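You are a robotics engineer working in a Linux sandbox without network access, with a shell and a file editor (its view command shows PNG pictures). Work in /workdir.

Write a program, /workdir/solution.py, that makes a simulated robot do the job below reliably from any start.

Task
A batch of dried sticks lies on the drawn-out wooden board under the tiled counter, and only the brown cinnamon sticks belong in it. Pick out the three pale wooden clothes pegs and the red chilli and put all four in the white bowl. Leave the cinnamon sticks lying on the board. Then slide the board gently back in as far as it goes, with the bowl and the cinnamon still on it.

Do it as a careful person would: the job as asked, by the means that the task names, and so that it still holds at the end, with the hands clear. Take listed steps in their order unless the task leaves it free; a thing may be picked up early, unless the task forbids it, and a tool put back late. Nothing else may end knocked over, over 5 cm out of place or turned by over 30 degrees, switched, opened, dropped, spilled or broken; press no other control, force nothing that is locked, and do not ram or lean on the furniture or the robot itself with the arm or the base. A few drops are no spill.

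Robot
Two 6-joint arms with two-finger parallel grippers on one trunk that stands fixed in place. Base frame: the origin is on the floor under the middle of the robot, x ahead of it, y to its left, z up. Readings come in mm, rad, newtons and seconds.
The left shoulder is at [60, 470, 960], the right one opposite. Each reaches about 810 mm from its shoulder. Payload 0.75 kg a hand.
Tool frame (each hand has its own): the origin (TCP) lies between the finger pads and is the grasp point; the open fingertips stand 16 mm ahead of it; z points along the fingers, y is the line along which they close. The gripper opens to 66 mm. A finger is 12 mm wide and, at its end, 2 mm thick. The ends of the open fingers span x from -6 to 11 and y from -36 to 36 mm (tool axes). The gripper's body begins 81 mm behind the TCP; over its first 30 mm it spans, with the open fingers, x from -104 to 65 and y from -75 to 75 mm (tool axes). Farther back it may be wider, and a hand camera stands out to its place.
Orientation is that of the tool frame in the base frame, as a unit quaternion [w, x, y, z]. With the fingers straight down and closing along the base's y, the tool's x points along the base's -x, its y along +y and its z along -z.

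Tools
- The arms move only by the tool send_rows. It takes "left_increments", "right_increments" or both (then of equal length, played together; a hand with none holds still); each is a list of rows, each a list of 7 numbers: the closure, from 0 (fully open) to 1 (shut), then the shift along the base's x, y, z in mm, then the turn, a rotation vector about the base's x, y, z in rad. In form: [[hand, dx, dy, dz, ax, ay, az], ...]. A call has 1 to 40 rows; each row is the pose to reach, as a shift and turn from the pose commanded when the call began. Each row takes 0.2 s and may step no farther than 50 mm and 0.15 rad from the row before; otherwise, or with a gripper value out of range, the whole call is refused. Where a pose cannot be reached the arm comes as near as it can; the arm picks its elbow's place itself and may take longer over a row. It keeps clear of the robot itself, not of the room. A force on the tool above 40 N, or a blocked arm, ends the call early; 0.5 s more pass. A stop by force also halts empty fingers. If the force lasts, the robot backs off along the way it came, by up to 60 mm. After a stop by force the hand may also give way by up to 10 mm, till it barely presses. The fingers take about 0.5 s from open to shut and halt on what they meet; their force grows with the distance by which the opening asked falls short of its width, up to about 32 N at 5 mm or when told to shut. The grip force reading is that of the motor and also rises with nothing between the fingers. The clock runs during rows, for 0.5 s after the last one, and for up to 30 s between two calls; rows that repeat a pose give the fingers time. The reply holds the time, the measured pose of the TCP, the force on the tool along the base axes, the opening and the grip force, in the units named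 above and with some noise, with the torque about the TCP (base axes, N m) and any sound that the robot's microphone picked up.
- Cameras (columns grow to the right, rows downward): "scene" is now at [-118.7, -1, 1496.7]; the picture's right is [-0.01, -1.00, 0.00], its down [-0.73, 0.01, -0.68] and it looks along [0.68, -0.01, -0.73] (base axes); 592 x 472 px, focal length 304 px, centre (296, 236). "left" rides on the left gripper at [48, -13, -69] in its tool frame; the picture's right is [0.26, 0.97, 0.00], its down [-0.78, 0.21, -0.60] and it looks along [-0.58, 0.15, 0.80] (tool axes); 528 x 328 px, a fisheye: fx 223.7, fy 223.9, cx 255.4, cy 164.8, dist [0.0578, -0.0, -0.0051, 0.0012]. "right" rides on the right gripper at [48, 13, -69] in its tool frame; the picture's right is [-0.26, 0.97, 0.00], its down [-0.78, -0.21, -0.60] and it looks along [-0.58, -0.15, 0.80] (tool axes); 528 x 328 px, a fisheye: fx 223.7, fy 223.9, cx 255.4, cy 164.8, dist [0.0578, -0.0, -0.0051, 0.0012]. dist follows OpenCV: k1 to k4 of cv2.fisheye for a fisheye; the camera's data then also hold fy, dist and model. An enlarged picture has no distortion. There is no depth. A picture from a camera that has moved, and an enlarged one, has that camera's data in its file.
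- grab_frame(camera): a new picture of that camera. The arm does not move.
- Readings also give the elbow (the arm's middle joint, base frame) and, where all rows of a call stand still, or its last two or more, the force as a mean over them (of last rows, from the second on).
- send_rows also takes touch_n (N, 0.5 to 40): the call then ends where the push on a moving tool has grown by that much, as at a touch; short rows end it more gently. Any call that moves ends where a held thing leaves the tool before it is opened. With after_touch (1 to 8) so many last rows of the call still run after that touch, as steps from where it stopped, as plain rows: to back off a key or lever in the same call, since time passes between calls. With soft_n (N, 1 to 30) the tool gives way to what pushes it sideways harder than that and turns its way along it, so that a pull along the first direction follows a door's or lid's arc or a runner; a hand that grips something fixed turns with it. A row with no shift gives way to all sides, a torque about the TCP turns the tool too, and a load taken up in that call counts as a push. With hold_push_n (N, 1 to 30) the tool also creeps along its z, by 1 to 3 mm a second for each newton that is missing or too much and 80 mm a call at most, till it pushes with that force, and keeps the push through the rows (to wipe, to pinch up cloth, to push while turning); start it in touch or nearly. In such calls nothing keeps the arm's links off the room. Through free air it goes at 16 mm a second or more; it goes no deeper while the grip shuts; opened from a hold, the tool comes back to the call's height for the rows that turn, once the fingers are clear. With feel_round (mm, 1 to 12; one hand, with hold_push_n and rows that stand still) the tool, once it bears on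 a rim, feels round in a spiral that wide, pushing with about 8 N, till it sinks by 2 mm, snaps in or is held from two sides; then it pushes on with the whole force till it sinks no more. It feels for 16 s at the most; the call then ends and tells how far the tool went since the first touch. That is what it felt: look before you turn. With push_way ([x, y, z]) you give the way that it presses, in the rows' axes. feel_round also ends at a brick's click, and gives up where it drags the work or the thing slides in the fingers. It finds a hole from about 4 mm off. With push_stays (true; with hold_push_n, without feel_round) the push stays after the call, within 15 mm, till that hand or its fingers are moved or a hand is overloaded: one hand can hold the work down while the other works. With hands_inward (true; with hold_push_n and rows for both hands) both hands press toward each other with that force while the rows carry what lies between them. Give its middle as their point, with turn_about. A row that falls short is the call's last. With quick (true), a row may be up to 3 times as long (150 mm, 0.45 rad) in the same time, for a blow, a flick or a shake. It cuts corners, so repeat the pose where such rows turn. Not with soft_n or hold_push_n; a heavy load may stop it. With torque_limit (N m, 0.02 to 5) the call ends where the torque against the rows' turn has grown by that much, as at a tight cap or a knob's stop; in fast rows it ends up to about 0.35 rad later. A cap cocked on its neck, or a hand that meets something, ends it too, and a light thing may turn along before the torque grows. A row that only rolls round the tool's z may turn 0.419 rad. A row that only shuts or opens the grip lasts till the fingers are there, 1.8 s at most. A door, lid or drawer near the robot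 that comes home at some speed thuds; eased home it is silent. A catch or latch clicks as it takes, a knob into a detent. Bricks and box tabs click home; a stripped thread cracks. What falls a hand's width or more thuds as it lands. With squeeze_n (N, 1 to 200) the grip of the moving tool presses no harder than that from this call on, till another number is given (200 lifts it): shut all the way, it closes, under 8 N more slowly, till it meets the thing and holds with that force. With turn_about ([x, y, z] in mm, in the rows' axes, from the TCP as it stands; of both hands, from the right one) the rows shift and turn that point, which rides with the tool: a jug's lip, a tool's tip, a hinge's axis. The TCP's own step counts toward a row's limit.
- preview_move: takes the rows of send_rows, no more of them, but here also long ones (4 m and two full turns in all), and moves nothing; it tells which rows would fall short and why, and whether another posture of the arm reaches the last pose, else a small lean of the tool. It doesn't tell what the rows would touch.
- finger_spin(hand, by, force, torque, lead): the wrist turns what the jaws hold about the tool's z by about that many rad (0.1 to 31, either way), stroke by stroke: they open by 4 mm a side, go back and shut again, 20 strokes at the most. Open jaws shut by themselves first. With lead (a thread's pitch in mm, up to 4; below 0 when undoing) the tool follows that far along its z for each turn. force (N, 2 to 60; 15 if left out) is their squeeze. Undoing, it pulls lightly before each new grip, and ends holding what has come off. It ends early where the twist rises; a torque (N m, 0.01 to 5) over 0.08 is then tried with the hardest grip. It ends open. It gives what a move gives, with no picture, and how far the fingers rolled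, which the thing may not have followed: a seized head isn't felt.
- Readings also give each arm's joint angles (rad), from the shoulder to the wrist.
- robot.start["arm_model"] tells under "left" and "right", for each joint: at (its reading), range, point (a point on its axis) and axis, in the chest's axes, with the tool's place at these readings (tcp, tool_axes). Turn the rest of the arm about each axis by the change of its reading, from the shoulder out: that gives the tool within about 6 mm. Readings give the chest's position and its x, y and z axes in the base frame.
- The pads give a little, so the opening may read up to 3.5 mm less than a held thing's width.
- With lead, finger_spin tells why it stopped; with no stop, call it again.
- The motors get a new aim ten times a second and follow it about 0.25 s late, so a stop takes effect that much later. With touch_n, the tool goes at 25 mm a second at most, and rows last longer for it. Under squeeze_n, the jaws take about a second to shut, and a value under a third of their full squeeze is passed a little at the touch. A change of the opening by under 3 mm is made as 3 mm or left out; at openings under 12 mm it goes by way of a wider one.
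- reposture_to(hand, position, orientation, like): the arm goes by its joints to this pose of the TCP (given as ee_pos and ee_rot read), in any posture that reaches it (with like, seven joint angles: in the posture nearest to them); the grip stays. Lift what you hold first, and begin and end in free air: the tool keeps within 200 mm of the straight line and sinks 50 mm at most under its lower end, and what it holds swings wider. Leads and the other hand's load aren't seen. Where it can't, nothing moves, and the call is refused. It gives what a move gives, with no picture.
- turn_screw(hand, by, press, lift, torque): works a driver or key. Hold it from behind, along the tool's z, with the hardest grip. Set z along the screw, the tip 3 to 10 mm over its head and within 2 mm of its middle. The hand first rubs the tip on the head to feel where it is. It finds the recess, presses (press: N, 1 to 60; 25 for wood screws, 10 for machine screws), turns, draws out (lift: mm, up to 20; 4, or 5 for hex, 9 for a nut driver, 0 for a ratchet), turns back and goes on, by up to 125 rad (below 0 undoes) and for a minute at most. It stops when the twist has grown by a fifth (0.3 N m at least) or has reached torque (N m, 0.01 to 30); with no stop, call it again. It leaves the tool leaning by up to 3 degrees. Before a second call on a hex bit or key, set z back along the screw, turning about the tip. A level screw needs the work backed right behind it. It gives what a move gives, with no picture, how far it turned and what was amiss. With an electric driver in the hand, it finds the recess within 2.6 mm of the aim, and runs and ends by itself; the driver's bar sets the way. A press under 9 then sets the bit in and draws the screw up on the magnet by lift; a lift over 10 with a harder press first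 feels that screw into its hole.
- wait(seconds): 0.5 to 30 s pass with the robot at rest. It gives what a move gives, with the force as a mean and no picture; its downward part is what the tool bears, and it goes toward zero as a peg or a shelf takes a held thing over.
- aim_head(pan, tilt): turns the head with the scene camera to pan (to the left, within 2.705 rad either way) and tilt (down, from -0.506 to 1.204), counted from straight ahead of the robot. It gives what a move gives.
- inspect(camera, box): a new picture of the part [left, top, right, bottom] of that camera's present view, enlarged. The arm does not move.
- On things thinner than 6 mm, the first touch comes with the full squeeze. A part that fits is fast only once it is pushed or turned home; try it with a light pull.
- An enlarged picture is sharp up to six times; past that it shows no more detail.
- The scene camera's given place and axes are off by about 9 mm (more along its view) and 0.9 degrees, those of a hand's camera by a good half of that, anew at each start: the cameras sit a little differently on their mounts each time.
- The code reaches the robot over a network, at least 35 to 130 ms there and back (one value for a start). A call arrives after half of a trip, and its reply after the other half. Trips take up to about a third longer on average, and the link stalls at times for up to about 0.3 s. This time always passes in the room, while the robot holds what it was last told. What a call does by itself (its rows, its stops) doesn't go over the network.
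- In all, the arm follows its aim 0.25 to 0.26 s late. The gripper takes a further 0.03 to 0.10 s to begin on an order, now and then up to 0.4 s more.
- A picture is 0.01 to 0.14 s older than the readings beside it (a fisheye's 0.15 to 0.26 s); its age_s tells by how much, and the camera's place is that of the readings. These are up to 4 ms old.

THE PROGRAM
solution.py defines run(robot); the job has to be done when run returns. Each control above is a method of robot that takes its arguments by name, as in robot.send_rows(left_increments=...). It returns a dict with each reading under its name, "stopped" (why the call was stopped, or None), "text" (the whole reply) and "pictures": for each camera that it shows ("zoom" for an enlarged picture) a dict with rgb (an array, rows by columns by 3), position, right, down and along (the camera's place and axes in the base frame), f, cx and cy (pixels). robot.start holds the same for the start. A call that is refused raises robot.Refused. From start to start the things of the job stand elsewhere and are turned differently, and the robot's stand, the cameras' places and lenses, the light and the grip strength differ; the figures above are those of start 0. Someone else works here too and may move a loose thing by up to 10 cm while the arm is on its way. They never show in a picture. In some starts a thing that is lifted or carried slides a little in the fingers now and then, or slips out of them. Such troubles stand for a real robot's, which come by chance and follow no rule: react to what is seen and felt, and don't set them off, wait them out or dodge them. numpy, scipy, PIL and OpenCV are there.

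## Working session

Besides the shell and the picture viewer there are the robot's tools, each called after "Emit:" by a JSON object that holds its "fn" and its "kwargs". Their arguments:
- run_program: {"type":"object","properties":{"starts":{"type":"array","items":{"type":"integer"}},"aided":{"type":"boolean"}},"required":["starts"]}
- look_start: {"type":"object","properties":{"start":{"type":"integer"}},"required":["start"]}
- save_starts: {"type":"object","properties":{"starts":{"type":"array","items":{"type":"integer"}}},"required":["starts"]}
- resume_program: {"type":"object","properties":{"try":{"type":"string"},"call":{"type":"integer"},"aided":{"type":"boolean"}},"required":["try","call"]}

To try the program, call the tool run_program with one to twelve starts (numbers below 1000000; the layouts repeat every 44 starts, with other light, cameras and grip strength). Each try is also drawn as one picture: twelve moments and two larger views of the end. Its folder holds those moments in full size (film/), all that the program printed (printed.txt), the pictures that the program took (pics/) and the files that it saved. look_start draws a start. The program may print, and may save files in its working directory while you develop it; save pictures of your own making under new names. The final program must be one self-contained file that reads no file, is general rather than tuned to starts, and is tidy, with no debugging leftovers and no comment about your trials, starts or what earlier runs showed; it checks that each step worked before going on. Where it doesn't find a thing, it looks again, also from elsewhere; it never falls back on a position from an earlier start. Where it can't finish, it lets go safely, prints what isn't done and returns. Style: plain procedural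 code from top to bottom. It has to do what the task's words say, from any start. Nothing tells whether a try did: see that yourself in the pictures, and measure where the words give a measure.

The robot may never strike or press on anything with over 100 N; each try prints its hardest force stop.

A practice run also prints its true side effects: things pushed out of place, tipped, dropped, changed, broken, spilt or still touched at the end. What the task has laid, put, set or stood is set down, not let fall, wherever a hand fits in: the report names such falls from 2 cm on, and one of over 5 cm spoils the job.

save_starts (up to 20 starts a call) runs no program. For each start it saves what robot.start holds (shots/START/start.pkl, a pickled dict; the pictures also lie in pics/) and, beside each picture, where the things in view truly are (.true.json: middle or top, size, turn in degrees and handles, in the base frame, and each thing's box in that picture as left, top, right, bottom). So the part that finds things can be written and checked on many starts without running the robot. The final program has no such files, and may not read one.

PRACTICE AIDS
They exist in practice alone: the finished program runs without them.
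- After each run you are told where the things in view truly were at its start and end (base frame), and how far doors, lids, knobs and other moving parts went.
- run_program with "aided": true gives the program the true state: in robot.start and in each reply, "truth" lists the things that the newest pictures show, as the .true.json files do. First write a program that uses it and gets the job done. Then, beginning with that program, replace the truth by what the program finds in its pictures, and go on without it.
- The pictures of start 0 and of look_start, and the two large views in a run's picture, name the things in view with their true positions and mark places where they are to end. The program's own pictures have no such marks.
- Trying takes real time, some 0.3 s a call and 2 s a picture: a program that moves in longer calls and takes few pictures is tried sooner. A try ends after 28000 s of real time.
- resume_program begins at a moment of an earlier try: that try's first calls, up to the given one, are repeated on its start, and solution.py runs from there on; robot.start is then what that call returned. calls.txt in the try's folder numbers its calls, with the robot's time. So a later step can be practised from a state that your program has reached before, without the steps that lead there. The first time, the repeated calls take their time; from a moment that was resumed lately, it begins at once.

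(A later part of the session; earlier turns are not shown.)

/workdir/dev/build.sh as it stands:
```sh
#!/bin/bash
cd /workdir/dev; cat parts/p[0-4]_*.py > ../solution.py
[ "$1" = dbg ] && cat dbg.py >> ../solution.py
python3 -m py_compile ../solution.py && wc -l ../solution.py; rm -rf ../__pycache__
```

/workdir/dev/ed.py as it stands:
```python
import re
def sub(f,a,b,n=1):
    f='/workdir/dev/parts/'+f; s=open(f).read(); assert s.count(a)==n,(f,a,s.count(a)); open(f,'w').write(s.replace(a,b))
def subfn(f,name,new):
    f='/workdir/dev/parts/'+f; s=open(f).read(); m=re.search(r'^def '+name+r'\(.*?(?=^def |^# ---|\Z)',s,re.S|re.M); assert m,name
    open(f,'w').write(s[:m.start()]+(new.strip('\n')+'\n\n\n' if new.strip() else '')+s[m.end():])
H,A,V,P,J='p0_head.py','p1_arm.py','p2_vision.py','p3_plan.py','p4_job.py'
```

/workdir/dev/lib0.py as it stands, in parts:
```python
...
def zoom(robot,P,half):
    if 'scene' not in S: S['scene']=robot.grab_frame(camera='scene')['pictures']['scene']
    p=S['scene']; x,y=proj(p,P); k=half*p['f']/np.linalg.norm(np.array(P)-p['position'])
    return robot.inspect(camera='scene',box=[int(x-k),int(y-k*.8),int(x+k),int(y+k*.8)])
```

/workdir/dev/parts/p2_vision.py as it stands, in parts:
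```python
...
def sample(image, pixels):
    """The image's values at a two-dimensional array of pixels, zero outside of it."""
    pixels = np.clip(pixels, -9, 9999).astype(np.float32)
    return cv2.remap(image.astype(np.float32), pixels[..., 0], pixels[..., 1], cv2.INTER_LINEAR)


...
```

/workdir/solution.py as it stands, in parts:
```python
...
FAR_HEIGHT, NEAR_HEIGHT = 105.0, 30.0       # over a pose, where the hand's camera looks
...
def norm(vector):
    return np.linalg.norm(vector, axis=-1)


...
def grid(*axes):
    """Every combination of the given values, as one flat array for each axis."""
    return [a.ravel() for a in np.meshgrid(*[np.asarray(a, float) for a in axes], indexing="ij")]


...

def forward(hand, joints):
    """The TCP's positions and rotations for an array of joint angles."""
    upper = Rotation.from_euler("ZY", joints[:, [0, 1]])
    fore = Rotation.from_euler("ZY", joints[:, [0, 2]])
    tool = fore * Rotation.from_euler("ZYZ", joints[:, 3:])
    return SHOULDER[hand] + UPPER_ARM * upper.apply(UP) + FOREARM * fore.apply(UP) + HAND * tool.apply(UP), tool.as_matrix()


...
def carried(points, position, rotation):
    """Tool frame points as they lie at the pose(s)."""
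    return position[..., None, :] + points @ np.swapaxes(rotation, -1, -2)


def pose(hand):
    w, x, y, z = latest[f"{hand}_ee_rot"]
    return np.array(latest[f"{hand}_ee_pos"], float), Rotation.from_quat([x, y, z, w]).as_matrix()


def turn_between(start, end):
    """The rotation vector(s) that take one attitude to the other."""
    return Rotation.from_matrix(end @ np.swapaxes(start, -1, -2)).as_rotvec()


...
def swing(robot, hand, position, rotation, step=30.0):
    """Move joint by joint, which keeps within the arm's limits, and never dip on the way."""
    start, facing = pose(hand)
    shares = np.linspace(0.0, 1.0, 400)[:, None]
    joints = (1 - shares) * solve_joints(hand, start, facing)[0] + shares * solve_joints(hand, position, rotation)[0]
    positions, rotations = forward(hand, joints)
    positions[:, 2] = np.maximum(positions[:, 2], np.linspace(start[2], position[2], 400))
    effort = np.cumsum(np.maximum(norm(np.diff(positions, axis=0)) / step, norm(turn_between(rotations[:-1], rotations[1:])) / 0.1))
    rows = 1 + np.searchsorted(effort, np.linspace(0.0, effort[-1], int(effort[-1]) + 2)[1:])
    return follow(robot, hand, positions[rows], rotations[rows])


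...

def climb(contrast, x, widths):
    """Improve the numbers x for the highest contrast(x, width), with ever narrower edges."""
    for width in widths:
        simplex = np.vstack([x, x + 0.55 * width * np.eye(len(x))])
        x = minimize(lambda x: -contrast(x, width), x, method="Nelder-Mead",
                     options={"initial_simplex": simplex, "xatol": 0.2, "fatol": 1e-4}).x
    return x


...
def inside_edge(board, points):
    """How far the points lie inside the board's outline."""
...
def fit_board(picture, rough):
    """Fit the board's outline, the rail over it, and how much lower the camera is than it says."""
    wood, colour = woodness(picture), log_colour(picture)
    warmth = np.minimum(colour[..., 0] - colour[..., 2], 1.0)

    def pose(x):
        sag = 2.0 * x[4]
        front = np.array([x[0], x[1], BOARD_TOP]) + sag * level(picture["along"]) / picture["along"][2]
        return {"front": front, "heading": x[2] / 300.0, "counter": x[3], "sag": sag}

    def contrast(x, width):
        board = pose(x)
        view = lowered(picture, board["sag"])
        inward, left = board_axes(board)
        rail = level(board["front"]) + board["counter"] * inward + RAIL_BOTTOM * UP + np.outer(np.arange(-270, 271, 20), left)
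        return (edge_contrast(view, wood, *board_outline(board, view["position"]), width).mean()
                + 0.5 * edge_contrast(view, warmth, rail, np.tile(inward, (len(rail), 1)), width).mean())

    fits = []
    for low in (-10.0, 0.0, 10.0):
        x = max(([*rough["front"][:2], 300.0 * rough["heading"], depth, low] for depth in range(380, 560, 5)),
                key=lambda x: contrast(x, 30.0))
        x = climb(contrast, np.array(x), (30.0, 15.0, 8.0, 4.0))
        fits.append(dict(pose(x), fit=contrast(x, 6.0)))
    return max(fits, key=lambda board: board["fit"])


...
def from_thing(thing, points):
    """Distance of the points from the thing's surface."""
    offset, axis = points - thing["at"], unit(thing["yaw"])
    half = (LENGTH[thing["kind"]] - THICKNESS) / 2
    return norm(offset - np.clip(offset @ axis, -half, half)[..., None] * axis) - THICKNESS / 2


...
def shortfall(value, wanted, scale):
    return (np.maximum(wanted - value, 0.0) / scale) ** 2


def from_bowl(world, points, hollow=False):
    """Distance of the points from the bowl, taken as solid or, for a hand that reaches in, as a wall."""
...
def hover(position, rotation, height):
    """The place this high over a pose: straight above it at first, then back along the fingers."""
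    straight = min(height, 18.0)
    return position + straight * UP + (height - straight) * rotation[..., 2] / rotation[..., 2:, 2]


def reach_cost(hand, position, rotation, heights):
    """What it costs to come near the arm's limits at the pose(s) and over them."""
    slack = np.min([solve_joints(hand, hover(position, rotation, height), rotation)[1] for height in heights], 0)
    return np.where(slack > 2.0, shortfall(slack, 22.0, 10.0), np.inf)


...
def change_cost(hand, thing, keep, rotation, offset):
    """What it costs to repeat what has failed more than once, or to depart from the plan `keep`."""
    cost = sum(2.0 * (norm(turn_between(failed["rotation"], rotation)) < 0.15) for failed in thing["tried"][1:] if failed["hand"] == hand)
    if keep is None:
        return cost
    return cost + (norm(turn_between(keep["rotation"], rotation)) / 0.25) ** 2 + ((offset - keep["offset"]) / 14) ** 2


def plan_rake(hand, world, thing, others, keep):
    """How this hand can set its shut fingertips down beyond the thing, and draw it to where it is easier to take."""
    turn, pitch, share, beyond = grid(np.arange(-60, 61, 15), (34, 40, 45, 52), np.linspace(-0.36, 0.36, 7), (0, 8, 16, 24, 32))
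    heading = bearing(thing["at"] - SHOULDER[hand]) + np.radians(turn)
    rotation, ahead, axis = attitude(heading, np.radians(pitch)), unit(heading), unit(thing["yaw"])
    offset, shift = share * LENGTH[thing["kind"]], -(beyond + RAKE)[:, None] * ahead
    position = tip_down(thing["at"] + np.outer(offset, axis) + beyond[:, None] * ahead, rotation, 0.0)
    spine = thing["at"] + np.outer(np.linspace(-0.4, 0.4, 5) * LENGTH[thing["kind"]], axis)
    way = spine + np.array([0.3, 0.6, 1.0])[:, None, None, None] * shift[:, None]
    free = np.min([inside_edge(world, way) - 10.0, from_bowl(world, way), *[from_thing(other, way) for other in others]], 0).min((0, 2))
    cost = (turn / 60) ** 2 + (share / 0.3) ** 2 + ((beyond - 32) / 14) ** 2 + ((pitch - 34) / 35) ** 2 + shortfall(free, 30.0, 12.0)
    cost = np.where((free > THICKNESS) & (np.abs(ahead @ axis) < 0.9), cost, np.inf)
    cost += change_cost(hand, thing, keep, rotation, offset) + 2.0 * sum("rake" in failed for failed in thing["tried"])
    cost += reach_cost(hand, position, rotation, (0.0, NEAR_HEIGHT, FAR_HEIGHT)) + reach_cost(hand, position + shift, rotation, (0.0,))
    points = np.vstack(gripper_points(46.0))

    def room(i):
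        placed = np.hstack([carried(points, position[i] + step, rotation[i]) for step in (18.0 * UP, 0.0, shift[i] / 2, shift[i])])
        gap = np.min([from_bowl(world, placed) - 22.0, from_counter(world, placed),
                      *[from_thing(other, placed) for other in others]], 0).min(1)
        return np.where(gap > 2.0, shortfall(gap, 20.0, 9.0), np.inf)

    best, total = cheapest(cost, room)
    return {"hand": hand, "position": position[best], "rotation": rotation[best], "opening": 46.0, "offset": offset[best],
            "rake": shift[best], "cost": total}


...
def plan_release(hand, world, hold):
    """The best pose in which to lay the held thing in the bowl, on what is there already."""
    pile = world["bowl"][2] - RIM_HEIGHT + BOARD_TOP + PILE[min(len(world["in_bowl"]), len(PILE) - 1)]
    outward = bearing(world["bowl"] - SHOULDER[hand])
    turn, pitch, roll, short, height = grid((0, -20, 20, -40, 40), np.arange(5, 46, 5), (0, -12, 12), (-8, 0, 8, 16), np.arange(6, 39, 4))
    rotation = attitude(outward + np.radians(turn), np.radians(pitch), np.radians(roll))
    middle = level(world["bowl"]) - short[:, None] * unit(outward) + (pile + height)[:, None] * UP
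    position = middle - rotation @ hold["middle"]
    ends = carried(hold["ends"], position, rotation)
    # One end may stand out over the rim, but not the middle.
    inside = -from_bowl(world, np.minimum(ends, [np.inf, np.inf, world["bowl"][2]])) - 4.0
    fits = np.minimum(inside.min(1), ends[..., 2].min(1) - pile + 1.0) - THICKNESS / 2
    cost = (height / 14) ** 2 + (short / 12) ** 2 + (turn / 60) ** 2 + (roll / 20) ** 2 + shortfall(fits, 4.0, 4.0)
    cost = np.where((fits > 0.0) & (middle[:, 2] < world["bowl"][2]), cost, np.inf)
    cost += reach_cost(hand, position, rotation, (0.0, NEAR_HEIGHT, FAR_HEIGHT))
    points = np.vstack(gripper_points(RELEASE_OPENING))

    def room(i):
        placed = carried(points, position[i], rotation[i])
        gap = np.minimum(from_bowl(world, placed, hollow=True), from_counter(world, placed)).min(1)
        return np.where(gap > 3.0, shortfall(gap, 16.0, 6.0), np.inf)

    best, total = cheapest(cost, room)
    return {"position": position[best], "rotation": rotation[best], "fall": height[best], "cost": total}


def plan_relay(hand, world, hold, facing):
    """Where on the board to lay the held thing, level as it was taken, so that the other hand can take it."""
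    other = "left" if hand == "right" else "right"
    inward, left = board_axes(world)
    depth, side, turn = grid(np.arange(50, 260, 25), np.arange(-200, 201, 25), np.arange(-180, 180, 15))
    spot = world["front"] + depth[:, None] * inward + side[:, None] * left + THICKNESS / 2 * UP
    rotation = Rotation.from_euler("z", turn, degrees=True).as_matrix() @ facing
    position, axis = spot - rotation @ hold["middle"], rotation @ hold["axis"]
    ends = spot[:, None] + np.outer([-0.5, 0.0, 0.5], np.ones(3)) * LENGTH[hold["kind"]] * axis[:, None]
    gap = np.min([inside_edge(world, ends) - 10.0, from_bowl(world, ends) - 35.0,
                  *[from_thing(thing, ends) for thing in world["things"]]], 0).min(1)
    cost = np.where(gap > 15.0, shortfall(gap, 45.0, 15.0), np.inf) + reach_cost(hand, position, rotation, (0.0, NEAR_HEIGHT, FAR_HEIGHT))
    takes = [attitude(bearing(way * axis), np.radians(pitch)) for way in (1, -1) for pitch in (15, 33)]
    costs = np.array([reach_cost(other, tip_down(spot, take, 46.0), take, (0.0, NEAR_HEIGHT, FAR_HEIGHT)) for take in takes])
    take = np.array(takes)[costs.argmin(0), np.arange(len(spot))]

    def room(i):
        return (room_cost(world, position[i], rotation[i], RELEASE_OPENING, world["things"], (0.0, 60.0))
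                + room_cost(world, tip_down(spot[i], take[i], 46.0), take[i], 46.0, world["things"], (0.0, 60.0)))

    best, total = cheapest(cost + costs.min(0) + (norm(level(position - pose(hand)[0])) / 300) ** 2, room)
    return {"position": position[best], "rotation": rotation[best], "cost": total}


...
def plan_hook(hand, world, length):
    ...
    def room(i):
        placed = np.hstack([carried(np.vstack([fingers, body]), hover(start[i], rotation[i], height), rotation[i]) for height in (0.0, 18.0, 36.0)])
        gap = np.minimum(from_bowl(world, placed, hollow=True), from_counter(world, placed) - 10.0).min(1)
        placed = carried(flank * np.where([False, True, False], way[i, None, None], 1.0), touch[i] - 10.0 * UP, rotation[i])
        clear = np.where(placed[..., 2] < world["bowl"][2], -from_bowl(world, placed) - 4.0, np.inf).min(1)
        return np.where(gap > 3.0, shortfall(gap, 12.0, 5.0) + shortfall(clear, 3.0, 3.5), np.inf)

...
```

View /workdir/runs/039_start472/film.png

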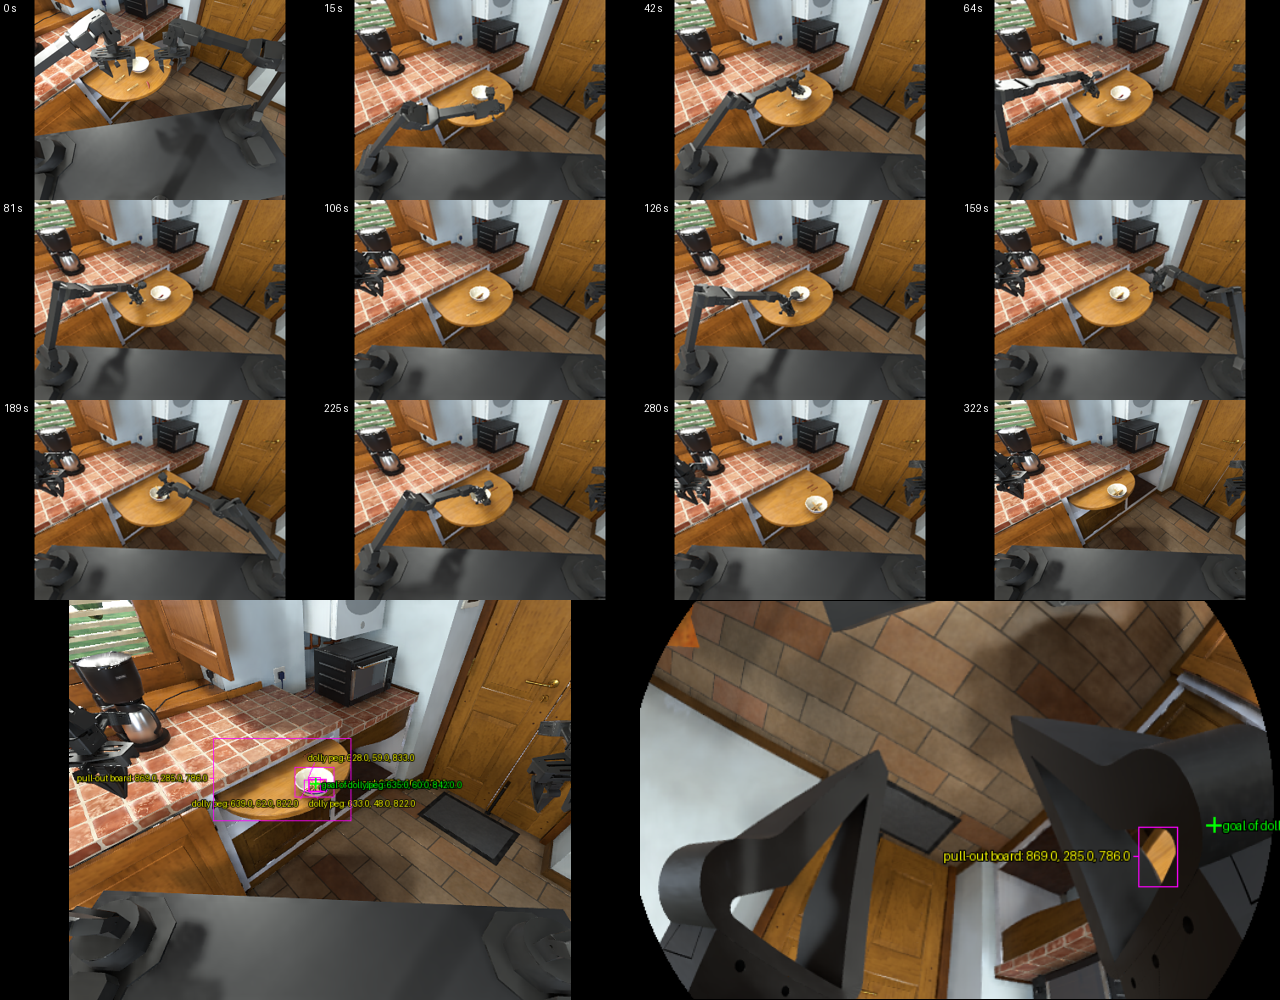

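Emit:
{"fn": "run_program", "kwargs": {"starts": [476,477,478,479,480,481,482,483,485,496,507,510], "aided": true}}

```text
start 476: the program ran to its end; ended at 387 s after 247 calls; force stops 0; side effects: none; picture: runs/040_start476/film.png
truly, at the start (base frame, mm): dried chilli middle [445.0, 60.0, 806.0], turned 30.0 degrees; soup bowl middle [667.0, 88.0, 830.0], turned -45.0 degrees; dolly peg middle [503.0, 207.0, 805.0], turned -62.0 degrees; dolly peg middle [604.0, 236.0, 805.0], turned -45.0 degrees; dolly peg middle [696.0, -117.0, 805.0], turned 54.0 degrees; pull-out board middle [763.0, 180.0, 786.0], slid to 200.0 (shut 0.0, open 200.0)
truly, at the end (base frame, mm): dried chilli middle [680.0, 127.0, 810.0], turned -18.0 degrees; soup bowl middle [683.0, 130.0, 830.0], turned -31.0 degrees; dolly peg middle [673.0, 116.0, 825.0], turned -18.0 degrees; dolly peg middle [682.0, 126.0, 822.0], turned -17.0 degrees; dolly peg middle [680.0, 142.0, 821.0], turned -17.0 degrees; pull-out board middle [929.0, 345.0, 786.0], slid to -34.4 (shut 0.0, open 200.0)
truly, parts that move: pull-out board slides from 0 (shut) to 200 (open) mm: 200 at the start, -34.4 to 200 on the way, -34.4 at the end
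#72 close_in None
The board is in as far as the bowl allows, about 86 mm short of its own stop.
calls 247 clock 387.3 real 1151

start 477: the program ran to its end; ended at 313 s after 211 calls; force stops 0; side effects: none; picture: runs/040_start477/film.png
truly, at the start (base frame, mm): dried chilli middle [437.0, 148.0, 806.0], turned 167.0 degrees; soup bowl middle [571.0, 11.0, 830.0], turned 49.0 degrees; dolly peg middle [518.0, 150.0, 805.0], turned -45.0 degrees; dolly peg middle [553.0, 185.0, 805.0], turned -45.0 degrees; dolly peg middle [664.0, -141.0, 805.0], turned 8.0 degrees; pull-out board middle [728.0, 144.0, 786.0], slid to 200.0 (shut 0.0, open 200.0)
truly, at the end (base frame, mm): dried chilli middle [708.0, 160.0, 810.0], turned 144.0 degrees; soup bowl middle [711.0, 161.0, 830.0], turned 52.0 degrees; dolly peg middle [712.0, 159.0, 833.0], turned -37.0 degrees; dolly peg middle [708.0, 159.0, 822.0], turned -40.0 degrees; dolly peg middle [704.0, 150.0, 842.0], turned 49.0 degrees; pull-out board middle [895.0, 311.0, 786.0], slid to -36.1 (shut 0.0, open 200.0)
truly, parts that move: pull-out board slides from 0 (shut) to 200 (open) mm: 200 at the start, -36.1 to 200 on the way, -36.1 at the end
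#26 close_in None
The board is in as far as the bowl allows, about 82 mm short of its own stop.
calls 211 clock 313.2 real 977

start 478: the program ran to its end; ended at 370 s after 236 calls; force stops 0; side effects: none; picture: runs/040_start478/film.png
truly, at the start (base frame, mm): dried chilli middle [395.0, -3.0, 806.0], turned -45.0 degrees; soup bowl middle [609.0, 29.0, 830.0], turned -137.0 degrees; dolly peg middle [462.0, 11.0, 805.0], turned 125.0 degrees; dolly peg middle [455.0, 159.0, 805.0], turned -77.0 degrees; dolly peg middle [595.0, -196.0, 805.0], turned -45.0 degrees; pull-out board middle [728.0, 144.0, 786.0], slid to 200.0 (shut 0.0, open 200.0); cinnamon stick middle [631.0, -161.0, 804.0], turned -45.0 degrees
truly, at the end (base frame, mm): dried chilli middle [714.0, 151.0, 810.0], turned -38.0 degrees; soup bowl middle [716.0, 152.0, 830.0], turned -140.0 degrees; dolly peg middle [705.0, 139.0, 825.0], turned 142.0 degrees; dolly peg middle [713.0, 148.0, 822.0], turned -37.0 degrees; dolly peg middle [720.0, 149.0, 833.0], turned 54.0 degrees; pull-out board middle [870.0, 286.0, 786.0], slid to -0.8 (shut 0.0, open 200.0)
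truly, parts that move: pull-out board slides from 0 (shut) to 200 (open) mm: 200 at the start, -0.8 to 200 on the way, -0.8 at the end
The board is in as far as the bowl allows, about 121 mm short of its own stop.
calls 236 clock 369.9 real 1065

start 479: the program ran to its end; ended at 343 s after 223 calls; force stops 0; side effects: none; picture: runs/040_start479/film.png
truly, at the start (base frame, mm): dried chilli middle [527.0, 145.0, 806.0], turned -105.0 degrees; soup bowl middle [688.0, 108.0, 830.0], turned -45.0 degrees; dolly peg middle [589.0, 221.0, 805.0], turned -45.0 degrees; dolly peg middle [624.0, 257.0, 805.0], turned -45.0 degrees; dolly peg middle [709.0, -98.0, 805.0], turned -122.0 degrees; pull-out board middle [728.0, 144.0, 786.0], slid to 200.0 (shut 0.0, open 200.0)
truly, at the end (base frame, mm): dried chilli middle [698.0, 137.0, 810.0], turned -21.0 degrees; soup bowl middle [702.0, 147.0, 830.0], turned -32.0 degrees; dolly peg middle [699.0, 139.0, 823.0], turned -24.0 degrees; dolly peg middle [697.0, 153.0, 819.0], turned -24.0 degrees; dolly peg middle [692.0, 142.0, 833.0], turned -131.0 degrees; pull-out board middle [950.0, 366.0, 786.0], slid to -113.7 (shut 0.0, open 200.0)
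truly, parts that move: pull-out board slides from 0 (shut) to 200 (open) mm: 200 at the start, -113.7 to 200 on the way, -113.7 at the end
calls 223 clock 342.7 real 1144

start 480: the program ran to its end; ended at 322 s after 210 calls; force stops 0; side effects: none; picture: runs/040_start480/film.png
truly, at the start (base frame, mm): dried chilli middle [508.0, 64.0, 806.0], turned -56.0 degrees; soup bowl middle [672.0, 93.0, 830.0], turned -45.0 degrees; dolly peg middle [573.0, 206.0, 805.0], turned -45.0 degrees; dolly peg middle [513.0, 194.0, 805.0], turned -25.0 degrees; dolly peg middle [713.0, -136.0, 805.0], turned 163.0 degrees; pull-out board middle [763.0, 179.0, 786.0], slid to 200.0 (shut 0.0, open 200.0)
truly, at the end (base frame, mm): dried chilli middle [692.0, 129.0, 810.0], turned -9.0 degrees; soup bowl middle [693.0, 131.0, 830.0], turned -24.0 degrees; dolly peg middle [689.0, 134.0, 833.0], turned -11.0 degrees; dolly peg middle [692.0, 128.0, 822.0], turned -16.0 degrees; dolly peg middle [690.0, 124.0, 841.0], turned -115.0 degrees; pull-out board middle [937.0, 353.0, 786.0], slid to -45.4 (shut 0.0, open 200.0)
truly, parts that move: pull-out board slides from 0 (shut) to 200 (open) mm: 200 at the start, -45.4 to 200 on the way, -45.4 at the end
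#112 close_in None
The board is in as far as the bowl allows, about 77 mm short of its own stop.
calls 210 clock 321.9 real 967

start 481: the program ran to its end; ended at 316 s after 204 calls; force stops 0; side effects: none; picture: runs/040_start481/film.png
truly, at the start (base frame, mm): dried chilli middle [594.0, 56.0, 806.0], turned 116.0 degrees; soup bowl middle [537.0, -37.0, 830.0], turned 135.0 degrees; dolly peg middle [397.0, 40.0, 805.0], turned -121.0 degrees; dolly peg middle [485.0, 127.0, 805.0], turned -66.0 degrees; dolly peg middle [651.0, -144.0, 805.0], turned -129.0 degrees; pull-out board middle [728.0, 144.0, 786.0], slid to 200.0 (shut 0.0, open 200.0); cinnamon stick middle [701.0, -91.0, 804.0], turned -45.0 degrees
truly, at the end (base frame, mm): dried chilli middle [722.0, 132.0, 827.0], turned 137.0 degrees; soup bowl middle [720.0, 145.0, 830.0], turned 136.0 degrees; dolly peg middle [720.0, 154.0, 819.0], turned -134.0 degrees; dolly peg middle [707.0, 130.0, 844.0], turned -54.0 degrees; dolly peg middle [705.0, 146.0, 839.0], turned -132.0 degrees; pull-out board middle [941.0, 357.0, 786.0], slid to -100.6 (shut 0.0, open 200.0)
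truly, parts that move: pull-out board slides from 0 (shut) to 200 (open) mm: 200 at the start, -100.6 to 200 on the way, -100.6 at the end
The board is in as far as the bowl allows, about 19 mm short of its own stop.
calls 204 clock 315.9 real 974

start 482: the program ran to its end; ended at 285 s after 181 calls; force stops 0; side effects: dried chilli was let fall 2 cm into its place; picture: runs/040_start482/film.png
truly, at the start (base frame, mm): dried chilli middle [418.0, 36.0, 806.0], turned 128.0 degrees; soup bowl middle [586.0, 50.0, 830.0], turned 51.0 degrees; dolly peg middle [416.0, 102.0, 805.0], turned -41.0 degrees; dolly peg middle [473.0, 186.0, 805.0], turned -76.0 degrees; dolly peg middle [608.0, -164.0, 805.0], turned 175.0 degrees; pull-out board middle [728.0, 144.0, 786.0], slid to 200.0 (shut 0.0, open 200.0); cinnamon stick middle [642.0, -105.0, 804.0], turned -45.0 degrees; cinnamon stick middle [677.0, -69.0, 804.0], turned -45.0 degrees
truly, at the end (base frame, mm): dried chilli middle [693.0, 168.0, 810.0], turned 147.0 degrees; soup bowl middle [696.0, 171.0, 830.0], turned 61.0 degrees; dolly peg middle [693.0, 168.0, 822.0], turned -33.0 degrees; dolly peg middle [689.0, 172.0, 833.0], turned -30.0 degrees; dolly peg middle [688.0, 166.0, 843.0], turned -125.0 degrees; pull-out board middle [870.0, 286.0, 786.0], slid to -1.1 (shut 0.0, open 200.0)
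truly, parts that move: pull-out board slides from 0 (shut) to 200 (open) mm: 200 at the start, -1.1 to 200 on the way, -1.1 at the end
The board is in as far as the bowl allows, about 119 mm short of its own stop.
calls 181 clock 285.2 real 854

start 483: the program ran to its end; ended at 287 s after 196 calls; force stops 1, the hardest at 40 N; side effects: none; picture: runs/040_start483/film.png
truly, at the start (base frame, mm): dried chilli middle [387.0, 68.0, 806.0], turned -98.0 degrees; soup bowl middle [479.0, -13.0, 830.0], turned 136.0 degrees; dolly peg middle [407.0, 130.0, 805.0], turned -45.0 degrees; dolly peg middle [496.0, 168.0, 805.0], turned 85.0 degrees; dolly peg middle [560.0, -137.0, 805.0], turned 92.0 degrees; pull-out board middle [728.0, 144.0, 786.0], slid to 200.0 (shut 0.0, open 200.0); cinnamon stick middle [619.0, -82.0, 804.0], turned -45.0 degrees; cinnamon stick middle [655.0, -47.0, 804.0], turned -45.0 degrees
truly, at the end (base frame, mm): dried chilli middle [673.0, 181.0, 810.0], turned -45.0 degrees; soup bowl middle [675.0, 185.0, 830.0], turned 138.0 degrees; dolly peg middle [673.0, 182.0, 822.0], turned -46.0 degrees; dolly peg middle [668.0, 186.0, 833.0], turned 137.0 degrees; dolly peg middle [666.0, 178.0, 843.0], turned 49.0 degrees; pull-out board middle [954.0, 370.0, 786.0], slid to -120.0 (shut 0.0, open 200.0)
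truly, parts that move: pull-out board slides from 0 (shut) to 200 (open) mm: 200 at the start, -120 to 200 on the way, -120 at the end
#191 stopped in row 5 (left hand): the force on the tool passed its limit at 40 N (the readings
calls 196 clock 287.0 real 871

start 485: the program ran to its end; ended at 536 s after 335 calls; force stops 0; side effects: none; picture: runs/040_start485/film.png
truly, at the start (base frame, mm): dried chilli middle [487.0, 46.0, 806.0], turned 47.0 degrees; soup bowl middle [615.0, -48.0, 830.0], turned 54.0 degrees; dolly peg middle [501.0, 118.0, 805.0], turned -38.0 degrees; dolly peg middle [593.0, 91.0, 805.0], turned 49.0 degrees; dolly peg middle [706.0, -169.0, 805.0], turned -45.0 degrees; pull-out board middle [763.0, 180.0, 786.0], slid to 200.0 (shut 0.0, open 200.0)
truly, at the end (base frame, mm): dried chilli middle [803.0, 145.0, 810.0], turned 39.0 degrees; soup bowl middle [801.0, 143.0, 830.0], turned 57.0 degrees; dolly peg middle [802.0, 147.0, 833.0], turned -144.0 degrees; dolly peg middle [796.0, 141.0, 844.0], turned -144.0 degrees; dolly peg middle [800.0, 145.0, 822.0], turned 39.0 degrees; pull-out board middle [977.0, 393.0, 786.0], slid to -101.8 (shut 0.0, open 200.0)
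truly, parts that move: pull-out board slides from 0 (shut) to 200 (open) mm: 200 at the start, -101.8 to 200 on the way, -101.8 at the end
#114 lay_on_board None
#177 lay_on_board None
#182 close_in None
#190 close_in None
#219 lay_on_board None
#247 lay_on_board None
The board is in as far as the bowl allows, about 19 mm short of its own stop.
calls 335 clock 535.5 real 1699

start 496: the program ran to its end; ended at 390 s after 252 calls; force stops 0; side effects: none; picture: runs/040_start496/film.png
truly, at the start (base frame, mm): dried chilli middle [527.0, 49.0, 806.0], turned -147.0 degrees; soup bowl middle [682.0, 102.0, 830.0], turned -45.0 degrees; dolly peg middle [583.0, 215.0, 805.0], turned -45.0 degrees; dolly peg middle [618.0, 250.0, 805.0], turned -45.0 degrees; dolly peg middle [670.0, -64.0, 805.0], turned 98.0 degrees; pull-out board middle [728.0, 144.0, 786.0], slid to 200.0 (shut 0.0, open 200.0)
truly, at the end (base frame, mm): dried chilli middle [718.0, 140.0, 810.0], turned 149.0 degrees; soup bowl middle [712.0, 132.0, 830.0], turned -42.0 degrees; dolly peg middle [715.0, 136.0, 822.0], turned -32.0 degrees; dolly peg middle [702.0, 129.0, 822.0], turned -33.0 degrees; dolly peg middle [702.0, 117.0, 825.0], turned 148.0 degrees; pull-out board middle [950.0, 366.0, 786.0], slid to -114.5 (shut 0.0, open 200.0)
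truly, parts that move: pull-out board slides from 0 (shut) to 200 (open) mm: 200 at the start, -114.5 to 200 on the way, -114.5 at the end
#122 lay_on_board None
calls 252 clock 389.9 real 1248

start 507: the program ran to its end; ended at 353 s after 241 calls; force stops 0; side effects: none; picture: runs/040_start507/film.png
truly, at the start (base frame, mm): dried chilli middle [437.0, 40.0, 806.0], turned -45.0 degrees; soup bowl middle [560.0, -20.0, 830.0], turned -45.0 degrees; dolly peg middle [461.0, 93.0, 805.0], turned -45.0 degrees; dolly peg middle [625.0, 93.0, 805.0], turned 145.0 degrees; dolly peg middle [654.0, -138.0, 805.0], turned -50.0 degrees; pull-out board middle [763.0, 179.0, 786.0], slid to 200.0 (shut 0.0, open 200.0); cinnamon stick middle [673.0, -119.0, 804.0], turned -45.0 degrees
truly, at the end (base frame, mm): dried chilli middle [755.0, 182.0, 810.0], turned -40.0 degrees; soup bowl middle [753.0, 181.0, 830.0], turned -44.0 degrees; dolly peg middle [749.0, 177.0, 822.0], turned -41.0 degrees; dolly peg middle [756.0, 186.0, 823.0], turned 139.0 degrees; dolly peg middle [752.0, 190.0, 834.0], turned 45.0 degrees; pull-out board middle [988.0, 404.0, 786.0], slid to -118.3 (shut 0.0, open 200.0)
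truly, parts that move: pull-out board slides from 0 (shut) to 200 (open) mm: 200 at the start, -118.3 to 200 on the way, -118.3 at the end
#23 pick None
calls 241 clock 352.5 real 1032

start 510: the program ran to its end; ended at 412 s after 269 calls; force stops 0; side effects: none; picture: runs/040_start510/film.png
truly, at the start (base frame, mm): dried chilli middle [507.0, 45.0, 806.0], turned -38.0 degrees; soup bowl middle [610.0, -52.0, 830.0], turned -41.0 degrees; dolly peg middle [439.0, 111.0, 805.0], turned 9.0 degrees; dolly peg middle [554.0, 170.0, 805.0], turned 154.0 degrees; dolly peg middle [701.0, -163.0, 805.0], turned -45.0 degrees; pull-out board middle [763.0, 179.0, 786.0], slid to 200.0 (shut 0.0, open 200.0)
truly, at the end (base frame, mm): dried chilli middle [788.0, 131.0, 831.0], turned 29.0 degrees; soup bowl middle [795.0, 134.0, 830.0], turned -46.0 degrees; dolly peg middle [789.0, 131.0, 819.0], turned 27.0 degrees; dolly peg middle [807.0, 134.0, 839.0], turned 30.0 degrees; dolly peg middle [778.0, 116.0, 857.0], turned 35.0 degrees; pull-out board middle [979.0, 394.0, 786.0], slid to -104.3 (shut 0.0, open 200.0)
truly, parts that move: pull-out board slides from 0 (shut) to 200 (open) mm: 200 at the start, -104.3 to 200 on the way, -104.3 at the end
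#32 close_in None
#94 lay_on_board None
#150 lay_on_board None
The board is in as far as the bowl allows, about 14 mm short of its own stop.
calls 269 clock 412.4 real 1264
```

```bash
cd /workdir; dev/lp.sh runs/040_start510; grep TRUTH runs/040_start510/log.txt | tail -1; ls runs/040_start510/pics | grep zoom.png | tail -30 | tr '\n' ' '; python3 - <<'EOF'
import glob,cv2,numpy as np,json
fs=sorted(glob.glob('runs/040_start510/pics/*zoom.png'))
import importlib.util
sp=importlib.util.spec_from_file_location('s','solution.py'); s=importlib.util.module_from_spec(sp)
ims=[cv2.imread(f) for f in (fs[-22],fs[-1])]
print([i.shape for i in ims],fs[-22],fs[-1])
cv2.imwrite('dev/m0.png',np.hstack(ims))
EOF
rm -f log.txt
```

```text
#6 TRUE c(507,45)y142 b(610,-52)y139 p(439,111)y9 p(554,170)y154 p(701,-163)y135
    choose chilli(516,37) y144 f0.79 l (-36, 20, 0) w46 o0 c0.00 relay
      #22 hook_bowl True
#26 TRUE c(507,45)y142 b(584,-84)y138 p(439,111)y9 p(554,170)y154 p(701,-163)y135
    choose chilli(506,38) y144 f0.78 r (10, 40, 0) w58 o0 c3.57 direct
   chilli(523,34) y148 f0.86   chilli(524,34) y148 f0.87   chilli(552,68) y47 f0.00
      close_in None
#36 TRUE c(601,11)y141 b(584,-84)y138 p(439,111)y9 p(554,170)y154 p(701,-163)y135
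    choose peg(447,102) y9 f0.94 r (21, 40, 0) w46 o0 c0.57 direct
      sag 2.25   peg(454,103) y9 f0.94   peg(444,105) y9 f0.88   peg(442,105) y9 f0.84
      close_in r (21, 45, 0) w46 o0 c0.78
      #51 pick  low 2
      #66 put_in_bowl True
#68 TRUE c(601,11)y141 b(584,-83)y138 p(554,171)y154 p(701,-163)y135
    choose chilli(605,4) y144 f0.77 l (-60, 45, 0) w58 o-8 c1.91 relay
   chilli(594,9) y139 f0.74   chilli(596,7) y140 f0.71   chilli(595,7) y140 f0.71
      close_in l (-51, 45, 0) w46 o-8 c1.95
      #82 pick  low 4
      #94 lay_on_board None
#96 TRUE c(507,32)y5 b(584,-83)y138 p(554,171)y154 p(701,-163)y135
    choose chilli(509,24) y5 f0.71 r (5, 40, 0) w46 o0 c0.26 direct
   chilli(523,22) y5 f0.74   chilli(519,24) y5 f0.74   chilli(519,25) y5 f0.74
      close_in r (5, 40, 0) w46 o0 c0.26
      #109 pick  low 3
      #125 put_in_bowl True
#127 TRUE b(584,-83)y138 p(555,171)y154 p(702,-162)y135
    choose peg(562,166) y155 f0.92 l (-25, 20, 0) w46 o0 c0.00 relay
      sag -0.26   peg(550,165) y154 f0.95   peg(551,164) y154 f0.96   peg(550,165) y155 f0.92
      close_in l (-25, 20, 0) w46 o0 c0.01
      #140 pick  low 2
      #150 lay_on_board None
#152 TRUE b(584,-83)y138 p(468,99)y66 p(702,-162)y135
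    choose peg(473,92) y66 f0.88 r (66, 34, 0) w46 o0 c0.12 direct
      sag -2.00   peg(471,94) y66 f0.88   peg(470,92) y67 f0.87   peg(471,94) y66 f0.89
      close_in r (66, 34, 0) w46 o0 c0.12
      #169 pick  low -5
      #185 put_in_bowl True
#187 TRUE b(584,-83)y138 p(702,-162)y135
    choose peg(705,-170) y138 f0.41 r (3, 40, 8) w58 o22 c15.43 direct
      sag 0.48   peg(705,-170) y135 f0.83   peg(709,-173) y135 f0.76   peg(716,-178) y134 f0.63
      close_in r (-1, 40, 8) w46 o22 c17.15
      #204 pick  low -8
      #222 put_in_bowl True
      TRUTH chilli[788, 131, 831]29.0T11 bowl[795, 134, 830]-46.0 peg[789, 131, 819]27.0T12 peg[807, 134, 839]30.0T11 peg[778, 116, 857]35.0T12 board[979, 394, 786]-104.3
030_zoom.png 031_zoom.png 044_zoom.png 084_zoom.png 118_zoom.png 153_zoom.png 182_zoom.png 220_zoom.png 260_zoom.png 261_zoom.png 262_zoom.png 263_zoom.png 270_zoom.png 272_zoom.png 274_zoom.png 276_zoom.png 278_zoom.png 280_zoom.png 282_zoom.png 284_zoom.png 286_zoom.png 289_zoom.png 291_zoom.png 293_zoom.png 295_zoom.png 297_zoom.png 299_zoom.png 301_zoom.png 303_zoom.png 308_zoom.png [(472, 592, 3), (472, 592, 3)] runs/040_start510/pics/260_zoom.png runs/040_start510/pics/308_zoom.png
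```

View /workdir/dev/m0.png

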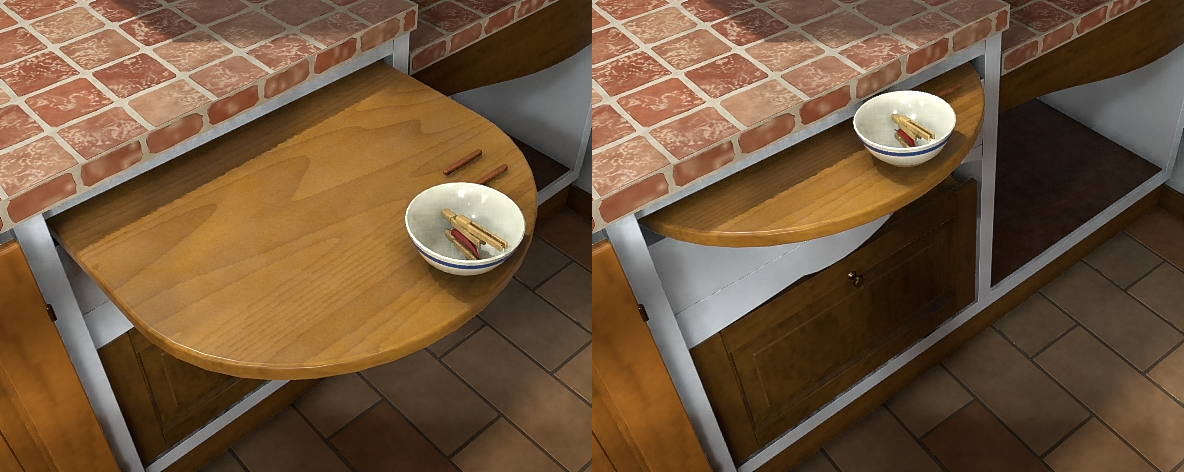

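```bash
cd /workdir; cp -r dev/parts dev/parts_v9; dev/build.sh; python3 - <<'EOF'
import ast,re,collections
src=open('solution.py').read(); tree=ast.parse(src)
loads=collections.Counter(n.id for n in ast.walk(tree) if isinstance(n,ast.Name) and isinstance(n.ctx,ast.Load))
top=[n.name for n in tree.body if isinstance(n,ast.FunctionDef)]
for n in tree.body:
    if isinstance(n,ast.Assign): top+=[t.id for t in ast.walk(n) if isinstance(t,ast.Name) and isinstance(t.ctx,ast.Store)]
print('unused top-level:',[t for t in top if not loads[t]])
print('duplicates:',[t for t,c in collections.Counter(top).items() if c>1])
for f in ast.walk(tree):
    if isinstance(f,ast.FunctionDef):
        used={n.id for n in ast.walk(f) if isinstance(n,ast.Name) and isinstance(n.ctx,ast.Load)}
        made={n.id for n in ast.walk(f) if isinstance(n,ast.Name) and isinstance(n.ctx,ast.Store)}|{a.arg for a in f.args.args}
        if made-used-{'_'}: print('unused in',f.name,made-used-{'_'})
        if made&set(top): print('shadows in',f.name,made&set(top))
print('long lines:',[(i+1,len(l)) for i,l in enumerate(src.split('\n')) if len(l)>135])
print([l for l in src.split('\n') if re.search(r'open\(|pickle|truth|print\(|sleep|imwrite|import ',l)])
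EOF
grep -n '#' solution.py | grep -v -- '-----' | cut -c1-170
```

```text
1352 ../solution.py
unused top-level: ['run']
duplicates: []
shadows in rise {'climb'}
shadows in plan_lift {'climb'}
shadows in travel_left {'forward'}
long lines: [(657, 138), (672, 136), (746, 138), (779, 138), (852, 148)]
['import cv2', 'import numpy as np', 'from scipy.optimize import minimize', 'from scipy.spatial.transform import Rotation', '                print(f"The board is in as far as the bowl allows, about {short:.0f} mm short of its own stop.")', '        print(f"Only {len(scene[\'in_bowl\'])} things were laid in the bowl, but no other peg or chilli is to be seen on the board.")', '        print(f"Not done: {problem}.")']
12:# The robot.
15:LOWEST_UPPER_ARM = 1.419    # from the vertical
16:FINGERTIP = 16.0            # ahead of the TCP
19:# The furniture: a board with straight sides and a half-elliptic nose, under a counter.
23:BOARD_HOME = 144.0          # about this much of the board stands out when it is at its stop
25:# The things. The bowl's outside is given as (radius, height) from its foot to its rim.
32:FAINT = 0.55                                # share of that fit at which a thing may still be there
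33:SQUEEZE = {"peg": 20.0, "chilli": 6.0}      # N
34:PILE = (8.0, 20.0, 30.0, 34.0)              # over the bowl's foot, with none to three things in it
35:LEEWAY = 46.0                               # how far from its place the bowl may end
37:# The hand's ways.
38:CLEAR_HEIGHT = RIM_HEIGHT + 45.0            # fingertips pass over everything on the board
39:FAR_HEIGHT, NEAR_HEIGHT = 105.0, 30.0       # over a pose, where the hand's camera looks
40:STRAIGHT_LIFT = 35.0                        # before a lifted thing moves sideways
41:RAKE = 40.0                                 # how far a thing is drawn that is hard to take where it lies
43:HOOK_RADIUS, HOOK_DEPTH = 61.0, 18.0        # where a fingertip meets the inside of the bowl, below its rim
46:latest = {}     # the robot's newest readings
47:closure = {}    # what each gripper was last told
497:    # Glare makes the board pale too, but it leaves its hue as it is.
553:        # The board's edge and the bowl are off by as much as the thing is, and may have masked a part of it.
570:    # Most of it comes from a drooping wrist, which tells twice as much at that distance as at the fingertips.
697:    share = offset / LENGTH[thing["kind"]]    # a thing taken by its very end springs out of the fingers
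701:    # A leaning finger is lowest behind its tip, and of two the higher one needs the longer way to come down.
712:    # Far out, a grasp that misses may push the thing beyond reach.
751:    # One end may stand out over the rim, but not the middle.
825:    if abs(world["steer"]) > 16.0:    # only a draw of some length, forward or back, straightens a bowl that has turned
842:    # A leaning finger bears on the bowl not with its very tip, but higher up.
910:    # Rolled over, the hand has its camera on the far side.
966:    elif norm(moved) > 38.0:    # seen for the first time, or moved by more than a finger's nudge
977:    # Where the head doesn't find the bowl in two pictures, each hand looks for it.
1045:        # Distances are what a low camera tells least well, and along the thing they matter little.
1071:    # A thing that was missed before most likely lies farther off than it looks.
1077:    elif high < -THICKNESS:    # the fingertips have sunk past the board's edge
1229:        send(robot, hand, [[0.0, 0.0, 12.0, 0.0, 0.0, 0.0]])    # takes up the play of the joints
1242:    # A long way is gone in two draws, so that the second can straighten the bowl.
1255:        # A hand falls short and aside by much the same each time, unless its finger has slipped out.
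1304:    # A bowl that the counter would soon shove out of its place is kept farther from it.
1332:    # Drawing the bowl forward may uncover something, so the board is looked over once more.
```

```bash
cd /workdir/dev; python3 - <<'EOF'
from ed import *
sub(V,"def climb(contrast","def refine(contrast")
sub(V,"x = climb(contrast","x = refine(contrast",2)
sub(A,"def forward(hand, joints)","def tool_poses(hand, joints)")
sub(A,"= forward(hand, joints)","= tool_poses(hand, joints)")
sub(V,"    def pose(x):","    def board_at(x):")
sub(V,"board = pose(x)","board = board_at(x)")
sub(V,"dict(pose(x), fit","dict(board_at(x), fit")
sub(P,'''    cost = sum(2.0 * (norm(turn_between(failed["rotation"], rotation)) < 0.15) for failed in thing["tried"][1:] if failed["hand"] == hand)
''','''    failures = [failed["rotation"] for failed in thing["tried"][1:] if failed["hand"] == hand]
    cost = sum(2.0 * (norm(turn_between(failed, rotation)) < 0.15) for failed in failures)
''')
sub(P,'''    free = np.min([inside_edge(world, way) - 10.0, from_bowl(world, way), *[from_thing(other, way) for other in others]], 0).min((0, 2))
''','''    free = np.min([inside_edge(world, way) - 10.0, from_bowl(world, way),
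                   *[from_thing(other, way) for other in others]], 0).min((0, 2))
''')
sub(P,'''    turn, pitch, roll, short, height = grid((0, -20, 20, -40, 40), np.arange(5, 46, 5), (0, -12, 12), (-8, 0, 8, 16), np.arange(6, 39, 4))
''','''    turn, pitch, roll, short, height = grid((0, -20, 20, -40, 40), np.arange(5, 46, 5), (0, -12, 12),
                                            (-8, 0, 8, 16), np.arange(6, 39, 4))
''')
sub(P,'''    cost = np.where(gap > 15.0, shortfall(gap, 45.0, 15.0), np.inf) + reach_cost(hand, position, rotation, (0.0, NEAR_HEIGHT, FAR_HEIGHT))
''','''    cost = np.where(gap > 15.0, shortfall(gap, 45.0, 15.0), np.inf)
    cost += reach_cost(hand, position, rotation, (0.0, NEAR_HEIGHT, FAR_HEIGHT))
''')
sub(P,'''        placed = np.hstack([carried(np.vstack([fingers, body]), hover(start[i], rotation[i], height), rotation[i]) for height in (0.0, 18.0, 36.0)])
''','''        placed = np.hstack([carried(np.vstack([fingers, body]), hover(start[i], rotation[i], height), rotation[i])
                            for height in (0.0, 18.0, 36.0)])
''')
EOF
./build.sh; cd ..; grep -n "climb(\|forward(" solution.py; tail -5 solution.py; md5sum solution.py; ls runs | sed 's/.*start//' | sort -n | tail -3
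```

```text
1357 ../solution.py
            lower(robot, hand, level(position) + BOARD_TOP * UP, rotation)
            let_go(robot, hand)
        park(robot, hand)
    if problem:
        print(f"Not done: {problem}.")
9593bd05936ee519c52a3c35f8aee209  solution.py
496
507
510
```

```bash
python3 -c "
import random
s=random.SystemRandom().sample(range(1000,1000000),36)
for i in range(0,36,12): print(s[i:i+12],[x%44 for x in s[i:i+12]])"
```

```text
[565829, 212235, 131188, 66491, 641497, 925713, 835040, 919861, 909965, 178190, 712765, 149544] [33, 23, 24, 7, 21, 41, 8, 41, 1, 34, 9, 32]
[504159, 645184, 270016, 726588, 487946, 714975, 533690, 472530, 31254, 321593, 815878, 811370] [7, 12, 32, 16, 30, 19, 14, 14, 14, 41, 30, 10]
[325474, 576902, 288540, 963740, 863453, 517432, 898202, 189449, 732372, 30584, 169273, 501441] [6, 18, 32, 8, 41, 36, 30, 29, 36, 4, 5, 17]
```

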